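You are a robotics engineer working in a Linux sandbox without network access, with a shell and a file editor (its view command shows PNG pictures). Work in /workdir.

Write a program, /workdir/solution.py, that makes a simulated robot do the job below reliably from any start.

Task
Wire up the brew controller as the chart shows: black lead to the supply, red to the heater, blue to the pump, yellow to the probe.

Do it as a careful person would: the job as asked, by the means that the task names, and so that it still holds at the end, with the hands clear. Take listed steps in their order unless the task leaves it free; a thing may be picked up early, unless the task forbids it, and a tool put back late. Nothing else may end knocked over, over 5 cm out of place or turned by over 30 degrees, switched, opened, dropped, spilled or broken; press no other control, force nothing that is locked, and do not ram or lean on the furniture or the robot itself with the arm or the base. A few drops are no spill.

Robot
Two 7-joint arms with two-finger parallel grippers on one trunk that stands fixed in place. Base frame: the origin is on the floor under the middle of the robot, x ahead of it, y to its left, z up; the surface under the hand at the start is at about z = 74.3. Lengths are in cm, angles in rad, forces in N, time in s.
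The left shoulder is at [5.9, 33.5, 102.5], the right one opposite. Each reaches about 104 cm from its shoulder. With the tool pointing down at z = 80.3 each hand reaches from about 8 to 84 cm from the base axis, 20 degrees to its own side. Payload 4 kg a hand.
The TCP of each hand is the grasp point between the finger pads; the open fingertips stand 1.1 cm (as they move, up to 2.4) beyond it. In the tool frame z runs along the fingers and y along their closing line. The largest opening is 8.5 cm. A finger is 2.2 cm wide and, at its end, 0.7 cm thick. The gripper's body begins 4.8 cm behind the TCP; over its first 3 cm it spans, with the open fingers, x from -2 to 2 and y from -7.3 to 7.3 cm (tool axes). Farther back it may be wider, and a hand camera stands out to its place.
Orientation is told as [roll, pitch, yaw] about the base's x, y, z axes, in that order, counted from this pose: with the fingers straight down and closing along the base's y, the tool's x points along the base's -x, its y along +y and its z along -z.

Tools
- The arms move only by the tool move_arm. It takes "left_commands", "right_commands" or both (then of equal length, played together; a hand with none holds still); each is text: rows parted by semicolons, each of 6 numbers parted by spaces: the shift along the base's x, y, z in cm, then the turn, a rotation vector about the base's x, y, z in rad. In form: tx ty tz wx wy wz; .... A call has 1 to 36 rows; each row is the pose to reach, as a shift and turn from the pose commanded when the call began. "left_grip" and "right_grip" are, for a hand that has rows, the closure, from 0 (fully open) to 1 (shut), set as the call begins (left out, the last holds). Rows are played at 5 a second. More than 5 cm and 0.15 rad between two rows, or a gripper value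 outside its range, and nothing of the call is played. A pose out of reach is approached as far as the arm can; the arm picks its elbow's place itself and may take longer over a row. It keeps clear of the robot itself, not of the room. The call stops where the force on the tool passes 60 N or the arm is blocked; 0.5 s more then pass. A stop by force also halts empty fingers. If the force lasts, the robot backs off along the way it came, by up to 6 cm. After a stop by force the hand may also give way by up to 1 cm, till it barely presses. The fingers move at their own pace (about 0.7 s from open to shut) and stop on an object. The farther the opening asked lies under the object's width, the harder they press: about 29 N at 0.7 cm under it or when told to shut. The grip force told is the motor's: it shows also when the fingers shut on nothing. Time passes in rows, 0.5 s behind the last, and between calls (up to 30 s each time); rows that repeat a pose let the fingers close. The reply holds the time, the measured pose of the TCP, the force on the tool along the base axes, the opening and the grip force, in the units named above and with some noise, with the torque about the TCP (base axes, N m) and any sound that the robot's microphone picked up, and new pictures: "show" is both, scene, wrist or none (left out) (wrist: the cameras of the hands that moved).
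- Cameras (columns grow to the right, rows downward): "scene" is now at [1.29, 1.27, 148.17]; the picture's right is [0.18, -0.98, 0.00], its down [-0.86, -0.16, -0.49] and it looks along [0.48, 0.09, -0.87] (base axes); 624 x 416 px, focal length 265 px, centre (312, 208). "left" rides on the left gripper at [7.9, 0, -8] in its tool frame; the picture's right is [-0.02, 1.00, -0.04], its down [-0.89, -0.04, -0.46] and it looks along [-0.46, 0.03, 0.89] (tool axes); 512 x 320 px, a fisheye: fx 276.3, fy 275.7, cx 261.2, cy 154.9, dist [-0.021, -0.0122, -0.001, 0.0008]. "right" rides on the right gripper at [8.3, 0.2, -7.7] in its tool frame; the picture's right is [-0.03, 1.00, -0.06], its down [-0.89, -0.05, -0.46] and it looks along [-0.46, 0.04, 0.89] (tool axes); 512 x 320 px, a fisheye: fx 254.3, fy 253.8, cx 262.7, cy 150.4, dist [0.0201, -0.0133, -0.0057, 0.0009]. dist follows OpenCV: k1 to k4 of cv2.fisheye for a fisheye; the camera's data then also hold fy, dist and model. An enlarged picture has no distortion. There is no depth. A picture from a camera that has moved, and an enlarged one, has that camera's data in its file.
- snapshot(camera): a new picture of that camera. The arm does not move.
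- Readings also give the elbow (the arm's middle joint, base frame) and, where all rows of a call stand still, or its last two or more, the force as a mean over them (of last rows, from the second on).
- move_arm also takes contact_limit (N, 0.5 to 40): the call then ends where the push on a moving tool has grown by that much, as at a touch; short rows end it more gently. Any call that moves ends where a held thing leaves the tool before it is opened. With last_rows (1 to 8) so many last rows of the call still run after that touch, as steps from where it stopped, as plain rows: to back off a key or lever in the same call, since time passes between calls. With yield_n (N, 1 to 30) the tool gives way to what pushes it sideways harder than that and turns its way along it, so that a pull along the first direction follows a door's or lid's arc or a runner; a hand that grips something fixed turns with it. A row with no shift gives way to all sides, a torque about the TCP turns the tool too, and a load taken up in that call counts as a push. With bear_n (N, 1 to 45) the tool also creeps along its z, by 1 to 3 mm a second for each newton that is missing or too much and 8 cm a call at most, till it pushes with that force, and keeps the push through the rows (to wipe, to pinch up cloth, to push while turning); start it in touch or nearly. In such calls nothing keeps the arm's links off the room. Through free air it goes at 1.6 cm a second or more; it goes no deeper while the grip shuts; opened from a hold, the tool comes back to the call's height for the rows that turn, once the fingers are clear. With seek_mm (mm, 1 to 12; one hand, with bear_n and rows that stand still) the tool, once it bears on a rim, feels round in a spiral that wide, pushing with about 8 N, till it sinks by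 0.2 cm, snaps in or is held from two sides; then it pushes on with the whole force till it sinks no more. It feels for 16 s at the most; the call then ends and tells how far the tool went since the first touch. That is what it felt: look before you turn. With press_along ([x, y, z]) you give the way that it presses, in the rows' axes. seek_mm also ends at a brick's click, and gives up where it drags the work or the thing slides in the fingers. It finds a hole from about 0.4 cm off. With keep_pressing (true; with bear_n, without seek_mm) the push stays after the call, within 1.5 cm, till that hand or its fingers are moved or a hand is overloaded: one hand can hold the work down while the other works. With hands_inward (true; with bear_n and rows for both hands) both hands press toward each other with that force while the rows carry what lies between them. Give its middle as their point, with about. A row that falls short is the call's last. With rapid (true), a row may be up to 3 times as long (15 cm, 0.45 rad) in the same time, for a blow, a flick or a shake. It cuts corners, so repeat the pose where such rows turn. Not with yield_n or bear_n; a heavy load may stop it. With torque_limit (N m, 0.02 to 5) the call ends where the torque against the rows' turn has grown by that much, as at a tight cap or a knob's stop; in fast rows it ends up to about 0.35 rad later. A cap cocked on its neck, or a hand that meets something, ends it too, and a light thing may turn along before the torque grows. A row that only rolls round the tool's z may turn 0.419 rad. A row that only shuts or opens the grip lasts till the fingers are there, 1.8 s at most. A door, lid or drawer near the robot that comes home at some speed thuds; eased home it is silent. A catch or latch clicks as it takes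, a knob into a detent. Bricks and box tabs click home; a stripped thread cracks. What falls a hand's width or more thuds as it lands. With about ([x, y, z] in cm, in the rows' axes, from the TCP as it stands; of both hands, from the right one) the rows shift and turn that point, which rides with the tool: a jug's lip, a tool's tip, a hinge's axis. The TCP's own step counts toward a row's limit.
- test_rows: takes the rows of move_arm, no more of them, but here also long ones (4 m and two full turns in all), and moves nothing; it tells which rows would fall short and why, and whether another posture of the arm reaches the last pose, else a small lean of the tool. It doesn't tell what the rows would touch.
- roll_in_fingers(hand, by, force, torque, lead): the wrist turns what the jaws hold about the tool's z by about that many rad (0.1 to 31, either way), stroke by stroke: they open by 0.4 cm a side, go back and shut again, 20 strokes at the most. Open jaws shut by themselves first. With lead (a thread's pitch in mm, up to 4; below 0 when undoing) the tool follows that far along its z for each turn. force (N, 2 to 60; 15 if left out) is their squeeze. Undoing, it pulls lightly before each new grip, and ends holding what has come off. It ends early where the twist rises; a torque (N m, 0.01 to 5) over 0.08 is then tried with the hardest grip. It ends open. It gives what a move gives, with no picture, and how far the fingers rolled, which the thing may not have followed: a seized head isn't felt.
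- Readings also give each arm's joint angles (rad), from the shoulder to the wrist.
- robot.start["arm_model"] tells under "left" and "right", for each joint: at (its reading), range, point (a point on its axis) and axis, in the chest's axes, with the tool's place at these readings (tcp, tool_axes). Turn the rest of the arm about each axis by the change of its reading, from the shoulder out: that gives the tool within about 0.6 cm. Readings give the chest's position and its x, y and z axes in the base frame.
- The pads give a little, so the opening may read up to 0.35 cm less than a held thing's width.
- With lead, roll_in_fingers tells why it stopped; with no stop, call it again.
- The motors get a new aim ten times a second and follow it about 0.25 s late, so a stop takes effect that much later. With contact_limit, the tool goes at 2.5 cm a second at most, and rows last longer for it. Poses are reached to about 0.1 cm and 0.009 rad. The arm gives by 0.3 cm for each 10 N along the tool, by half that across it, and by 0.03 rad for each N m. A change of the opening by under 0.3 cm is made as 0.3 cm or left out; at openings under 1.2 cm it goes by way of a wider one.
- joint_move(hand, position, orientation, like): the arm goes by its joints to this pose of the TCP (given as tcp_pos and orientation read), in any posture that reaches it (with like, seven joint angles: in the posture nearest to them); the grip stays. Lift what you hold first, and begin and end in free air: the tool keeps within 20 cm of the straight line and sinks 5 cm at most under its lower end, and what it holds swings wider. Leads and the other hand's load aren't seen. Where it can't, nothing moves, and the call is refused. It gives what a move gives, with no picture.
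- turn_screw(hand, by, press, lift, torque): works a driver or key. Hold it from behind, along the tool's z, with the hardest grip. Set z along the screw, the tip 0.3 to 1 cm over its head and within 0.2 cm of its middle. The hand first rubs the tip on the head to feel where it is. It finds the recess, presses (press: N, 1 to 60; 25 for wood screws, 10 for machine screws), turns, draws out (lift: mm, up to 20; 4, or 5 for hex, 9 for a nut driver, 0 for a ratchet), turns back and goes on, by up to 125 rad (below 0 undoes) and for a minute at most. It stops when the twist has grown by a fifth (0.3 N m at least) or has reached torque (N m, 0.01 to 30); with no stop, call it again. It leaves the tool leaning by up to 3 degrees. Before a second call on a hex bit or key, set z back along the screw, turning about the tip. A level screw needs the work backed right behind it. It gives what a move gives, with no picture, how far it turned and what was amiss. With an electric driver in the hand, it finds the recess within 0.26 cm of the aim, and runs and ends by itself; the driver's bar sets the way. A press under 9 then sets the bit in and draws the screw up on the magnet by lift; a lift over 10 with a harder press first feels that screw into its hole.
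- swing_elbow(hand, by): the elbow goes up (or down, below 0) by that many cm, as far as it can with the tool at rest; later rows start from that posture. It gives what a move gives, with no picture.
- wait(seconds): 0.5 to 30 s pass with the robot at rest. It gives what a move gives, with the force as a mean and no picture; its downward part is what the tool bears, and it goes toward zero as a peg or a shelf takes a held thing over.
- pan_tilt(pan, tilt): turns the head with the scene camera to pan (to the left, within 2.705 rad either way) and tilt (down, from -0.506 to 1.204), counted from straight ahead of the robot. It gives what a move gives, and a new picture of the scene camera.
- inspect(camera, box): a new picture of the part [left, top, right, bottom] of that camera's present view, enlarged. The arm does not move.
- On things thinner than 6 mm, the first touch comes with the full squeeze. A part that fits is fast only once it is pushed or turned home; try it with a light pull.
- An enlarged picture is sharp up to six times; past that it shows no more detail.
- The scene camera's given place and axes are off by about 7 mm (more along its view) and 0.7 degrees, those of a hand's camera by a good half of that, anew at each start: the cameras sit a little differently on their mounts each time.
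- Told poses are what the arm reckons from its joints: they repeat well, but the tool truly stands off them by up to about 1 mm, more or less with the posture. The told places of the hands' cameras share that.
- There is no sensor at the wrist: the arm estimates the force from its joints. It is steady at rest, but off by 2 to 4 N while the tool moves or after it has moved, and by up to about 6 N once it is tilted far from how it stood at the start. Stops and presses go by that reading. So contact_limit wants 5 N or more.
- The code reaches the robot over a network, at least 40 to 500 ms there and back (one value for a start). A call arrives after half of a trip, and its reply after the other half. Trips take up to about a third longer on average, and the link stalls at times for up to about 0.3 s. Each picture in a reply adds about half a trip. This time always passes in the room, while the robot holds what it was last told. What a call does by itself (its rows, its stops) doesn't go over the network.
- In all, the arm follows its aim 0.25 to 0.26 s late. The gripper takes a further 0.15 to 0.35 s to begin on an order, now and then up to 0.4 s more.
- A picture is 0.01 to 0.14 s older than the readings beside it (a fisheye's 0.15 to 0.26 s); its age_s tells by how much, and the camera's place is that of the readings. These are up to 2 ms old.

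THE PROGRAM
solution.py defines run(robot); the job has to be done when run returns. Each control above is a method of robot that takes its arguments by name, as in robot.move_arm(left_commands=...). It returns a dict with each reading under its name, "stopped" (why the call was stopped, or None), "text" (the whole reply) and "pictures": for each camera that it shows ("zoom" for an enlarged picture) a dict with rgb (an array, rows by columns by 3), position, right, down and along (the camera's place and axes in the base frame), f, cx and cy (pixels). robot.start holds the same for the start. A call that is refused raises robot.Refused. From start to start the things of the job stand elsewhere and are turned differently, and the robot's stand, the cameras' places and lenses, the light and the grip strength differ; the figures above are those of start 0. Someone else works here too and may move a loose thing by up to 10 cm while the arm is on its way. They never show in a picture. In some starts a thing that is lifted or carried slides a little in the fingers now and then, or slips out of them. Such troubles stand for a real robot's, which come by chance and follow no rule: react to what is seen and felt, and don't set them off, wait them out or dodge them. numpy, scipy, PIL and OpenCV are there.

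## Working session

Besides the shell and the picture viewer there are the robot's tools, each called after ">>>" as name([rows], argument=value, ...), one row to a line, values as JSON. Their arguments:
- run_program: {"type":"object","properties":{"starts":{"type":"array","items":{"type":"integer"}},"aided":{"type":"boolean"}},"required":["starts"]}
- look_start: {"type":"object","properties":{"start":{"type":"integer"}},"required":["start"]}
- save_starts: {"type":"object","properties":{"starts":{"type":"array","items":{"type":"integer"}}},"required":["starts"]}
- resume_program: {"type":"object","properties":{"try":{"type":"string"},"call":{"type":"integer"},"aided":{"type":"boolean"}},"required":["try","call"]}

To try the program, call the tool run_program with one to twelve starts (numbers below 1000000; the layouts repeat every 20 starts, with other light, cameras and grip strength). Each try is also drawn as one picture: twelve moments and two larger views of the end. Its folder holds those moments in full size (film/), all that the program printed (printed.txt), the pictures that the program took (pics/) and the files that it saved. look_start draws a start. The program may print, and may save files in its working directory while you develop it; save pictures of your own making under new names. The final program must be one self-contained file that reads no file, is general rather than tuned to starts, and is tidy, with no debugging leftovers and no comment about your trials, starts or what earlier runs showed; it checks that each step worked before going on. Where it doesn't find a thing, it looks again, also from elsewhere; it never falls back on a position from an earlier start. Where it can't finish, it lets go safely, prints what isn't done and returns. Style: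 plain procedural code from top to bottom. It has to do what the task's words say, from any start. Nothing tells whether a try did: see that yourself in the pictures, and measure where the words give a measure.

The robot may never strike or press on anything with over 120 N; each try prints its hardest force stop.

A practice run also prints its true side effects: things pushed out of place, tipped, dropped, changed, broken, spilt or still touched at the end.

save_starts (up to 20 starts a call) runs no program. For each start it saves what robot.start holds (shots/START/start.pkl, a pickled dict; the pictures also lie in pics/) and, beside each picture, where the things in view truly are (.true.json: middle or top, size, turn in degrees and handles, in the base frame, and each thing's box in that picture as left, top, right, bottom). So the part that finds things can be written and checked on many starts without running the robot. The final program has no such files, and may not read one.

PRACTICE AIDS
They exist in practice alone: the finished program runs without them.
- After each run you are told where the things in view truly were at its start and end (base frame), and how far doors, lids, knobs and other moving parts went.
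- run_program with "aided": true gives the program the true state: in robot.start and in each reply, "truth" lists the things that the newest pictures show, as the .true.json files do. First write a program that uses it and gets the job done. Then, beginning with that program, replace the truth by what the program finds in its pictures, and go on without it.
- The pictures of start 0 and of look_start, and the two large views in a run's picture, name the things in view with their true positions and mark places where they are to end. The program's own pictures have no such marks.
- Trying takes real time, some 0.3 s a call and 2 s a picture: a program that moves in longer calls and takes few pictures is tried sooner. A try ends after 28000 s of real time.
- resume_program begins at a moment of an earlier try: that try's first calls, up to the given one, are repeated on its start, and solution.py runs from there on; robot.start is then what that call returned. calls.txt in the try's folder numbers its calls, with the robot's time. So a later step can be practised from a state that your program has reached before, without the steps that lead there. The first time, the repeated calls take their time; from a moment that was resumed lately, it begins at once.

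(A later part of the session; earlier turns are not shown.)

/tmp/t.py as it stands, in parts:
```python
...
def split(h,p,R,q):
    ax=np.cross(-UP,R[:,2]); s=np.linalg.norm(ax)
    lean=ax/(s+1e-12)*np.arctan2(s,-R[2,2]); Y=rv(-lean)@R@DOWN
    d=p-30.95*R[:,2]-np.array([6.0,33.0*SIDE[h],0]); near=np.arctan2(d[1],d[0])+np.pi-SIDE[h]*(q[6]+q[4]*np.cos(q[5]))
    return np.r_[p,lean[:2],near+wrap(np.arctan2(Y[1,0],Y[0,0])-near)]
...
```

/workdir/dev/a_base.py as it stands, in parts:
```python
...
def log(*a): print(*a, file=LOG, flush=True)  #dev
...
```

>>> run_program(starts=[0,1,10,12], aided=true)

```text
start 0: the program ran to its end; ended at 919 s after 420 calls; force stops 0; side effects: none; picture: runs/022_start0/film.png
truly, at the start (base frame, cm): black lead middle [74.0, -19.9, 74.6]; black plug middle [60.2, -20.9, 75.1], turned -69.0 degrees; black plug middle [62.5, -24.0, 75.1], turned -93.0 degrees; red lead middle [39.8, 42.9, 74.6]; red plug middle [49.9, 52.9, 75.1], turned -49.0 degrees; red plug middle [50.4, 48.3, 75.1], turned -43.0 degrees; blue lead middle [52.6, 31.1, 74.6]; blue plug middle [43.3, 26.8, 75.1], turned -96.0 degrees; blue plug middle [45.8, 21.2, 75.1], turned -99.0 degrees; yellow lead middle [63.3, -40.9, 74.6]; yellow plug middle [73.9, -30.5, 75.1], turned -58.0 degrees; yellow plug middle [75.6, -38.3, 75.1], turned -54.0 degrees
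truly, at the end (base frame, cm): black lead middle [46.0, 16.1, 76.7]; black plug middle [53.7, 27.4, 79.3], turned 105.0 degrees; black plug middle [58.0, 9.1, 79.2], turned 101.0 degrees; red lead middle [48.5, 7.6, 76.7]; red plug middle [60.4, -0.8, 79.2], turned -78.0 degrees; red plug middle [55.4, 20.5, 79.2], turned -75.0 degrees; blue lead middle [50.8, 0.2, 77.3]; blue plug middle [62.1, -7.5, 79.1], turned -76.0 degrees; blue plug middle [56.9, 13.8, 79.2], turned -74.0 degrees; yellow lead middle [51.4, -7.5, 77.1]; yellow plug middle [63.9, -14.3, 79.2], turned -77.0 degrees; yellow plug middle [59.5, 4.1, 79.2], turned -76.0 degrees

start 1: the program ran to its end; ended at 1234 s after 585 calls; force stops 0; side effects: none; picture: runs/022_start1/film.png
truly, at the start (base frame, cm): black lead middle [48.9, -42.3, 74.9]; black plug middle [41.8, -30.3, 75.4], turned -129.0 degrees; black plug middle [37.4, -37.1, 75.4], turned -106.0 degrees; red lead middle [57.6, 16.5, 74.9]; red plug middle [71.3, 16.9, 75.4], turned -86.0 degrees; red plug middle [69.1, 11.3, 75.4], turned -87.0 degrees; blue lead middle [65.0, 9.1, 75.1]; blue plug middle [55.3, 10.5, 75.4], turned -121.0 degrees; blue plug middle [51.6, 10.6, 75.4], turned -142.0 degrees; yellow lead middle [52.3, -67.2, 74.9]; yellow plug middle [63.3, -57.2, 75.4], turned -55.0 degrees; yellow plug middle [66.0, -69.9, 75.4], turned -82.0 degrees
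truly, at the end (base frame, cm): black lead middle [48.8, -3.5, 77.4]; black plug middle [56.7, -15.6, 79.3], turned 77.0 degrees; black plug middle [60.3, 2.9, 79.4], turned 89.0 degrees; red lead middle [49.3, 7.5, 77.3]; red plug middle [58.9, -4.1, 79.4], turned -101.0 degrees; red plug middle [60.0, 20.4, 75.4], turned 105.0 degrees; blue lead middle [49.5, -22.0, 77.8]; blue plug middle [53.7, -32.4, 79.4], turned -101.0 degrees; blue plug middle [54.0, -14.4, 77.7], turned 95.0 degrees; yellow lead middle [44.0, -28.1, 77.1]; yellow plug middle [52.6, -39.4, 79.4], turned -101.0 degrees; yellow plug middle [56.0, -20.7, 79.4], turned -100.0 degrees
Not done: the red lead does not join the controller and the heater.
Not done: the blue lead does not join the controller and the pump.

start 10: the program ran to its end; ended at 1978 s after 892 calls; force stops 0; side effects: none; picture: runs/022_start10/film.png
truly, at the start (base frame, cm): black lead middle [64.3, -33.9, 73.4]; black plug middle [52.3, -25.7, 73.8], turned -116.0 degrees; black plug middle [51.1, -39.8, 73.8], turned -86.0 degrees; red lead middle [47.3, 39.3, 73.4]; red plug middle [59.4, 42.5, 73.8], turned -82.0 degrees; red plug middle [60.6, 40.7, 73.8], turned -82.0 degrees; blue lead middle [48.5, 30.3, 73.4]; blue plug middle [37.8, 21.7, 73.8], turned -42.0 degrees; blue plug middle [44.8, 17.5, 73.8], turned -19.0 degrees; yellow lead middle [58.5, -47.8, 73.4]; yellow plug middle [69.2, -41.1, 73.8], turned -79.0 degrees; yellow plug middle [72.4, -45.4, 73.8], turned -68.0 degrees
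truly, at the end (base frame, cm): black lead middle [41.9, -5.4, 74.9]; black plug middle [53.4, -0.1, 77.8], turned 99.0 degrees; black plug middle [53.0, -7.4, 74.5], turned 99.0 degrees; red lead middle [36.9, 12.0, 74.0]; red plug middle [38.1, 25.4, 73.9], turned 161.0 degrees; red plug middle [51.9, 11.7, 77.8], turned -74.0 degrees; blue lead middle [48.5, -6.7, 76.8]; blue plug middle [55.9, -16.8, 77.8], turned -81.0 degrees; blue plug middle [52.7, 4.7, 77.9], turned 101.0 degrees; yellow lead middle [44.7, -16.0, 76.9]; yellow plug middle [57.0, -23.7, 77.8], turned -83.0 degrees; yellow plug middle [54.3, -4.9, 77.8], turned -81.0 degrees
Not done: the black lead does not join the controller and the supply.
Not done: the red lead does not join the controller and the heater.

start 12: the program ran to its end; ended at 1537 s after 687 calls; force stops 0; side effects: none; picture: runs/022_start12/film.png
truly, at the start (base frame, cm): black lead middle [80.6, -3.0, 74.7]; black plug middle [68.7, 2.0, 75.2], turned -96.0 degrees; black plug middle [67.2, -3.6, 75.2], turned -118.0 degrees; red lead middle [47.7, 76.7, 74.7]; red plug middle [61.2, 75.0, 75.2], turned -104.0 degrees; red plug middle [58.9, 70.9, 75.2], turned -114.0 degrees; blue lead middle [62.4, 61.1, 74.7]; blue plug middle [48.7, 60.6, 75.2], turned -82.0 degrees; blue plug middle [50.8, 56.6, 75.2], turned -90.0 degrees; yellow lead middle [74.9, -10.7, 74.8]; yellow plug middle [82.4, -1.0, 75.2], turned -68.0 degrees; yellow plug middle [90.0, -7.7, 75.2], turned -69.0 degrees
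truly, at the end (base frame, cm): black lead middle [60.7, 11.1, 75.7]; black plug middle [73.2, -6.0, 75.2], turned 36.0 degrees; black plug middle [62.2, 28.9, 79.2], turned 110.0 degrees; red lead middle [46.4, 47.4, 76.4]; red plug middle [46.5, 54.8, 75.2], turned 10.0 degrees; red plug middle [59.4, 40.4, 79.3], turned -76.0 degrees; blue lead middle [54.9, 20.4, 77.4]; blue plug middle [66.7, 12.5, 79.3], turned 78.0 degrees; blue plug middle [61.0, 33.7, 79.3], turned 106.0 degrees; yellow lead middle [56.0, 12.2, 77.5]; yellow plug middle [63.7, 24.2, 79.2], turned 105.0 degrees; yellow plug middle [68.6, 5.8, 79.2], turned 104.0 degrees
Not done: the black lead does not join the controller and the supply.
Not done: the red lead does not join the controller and the heater.
```

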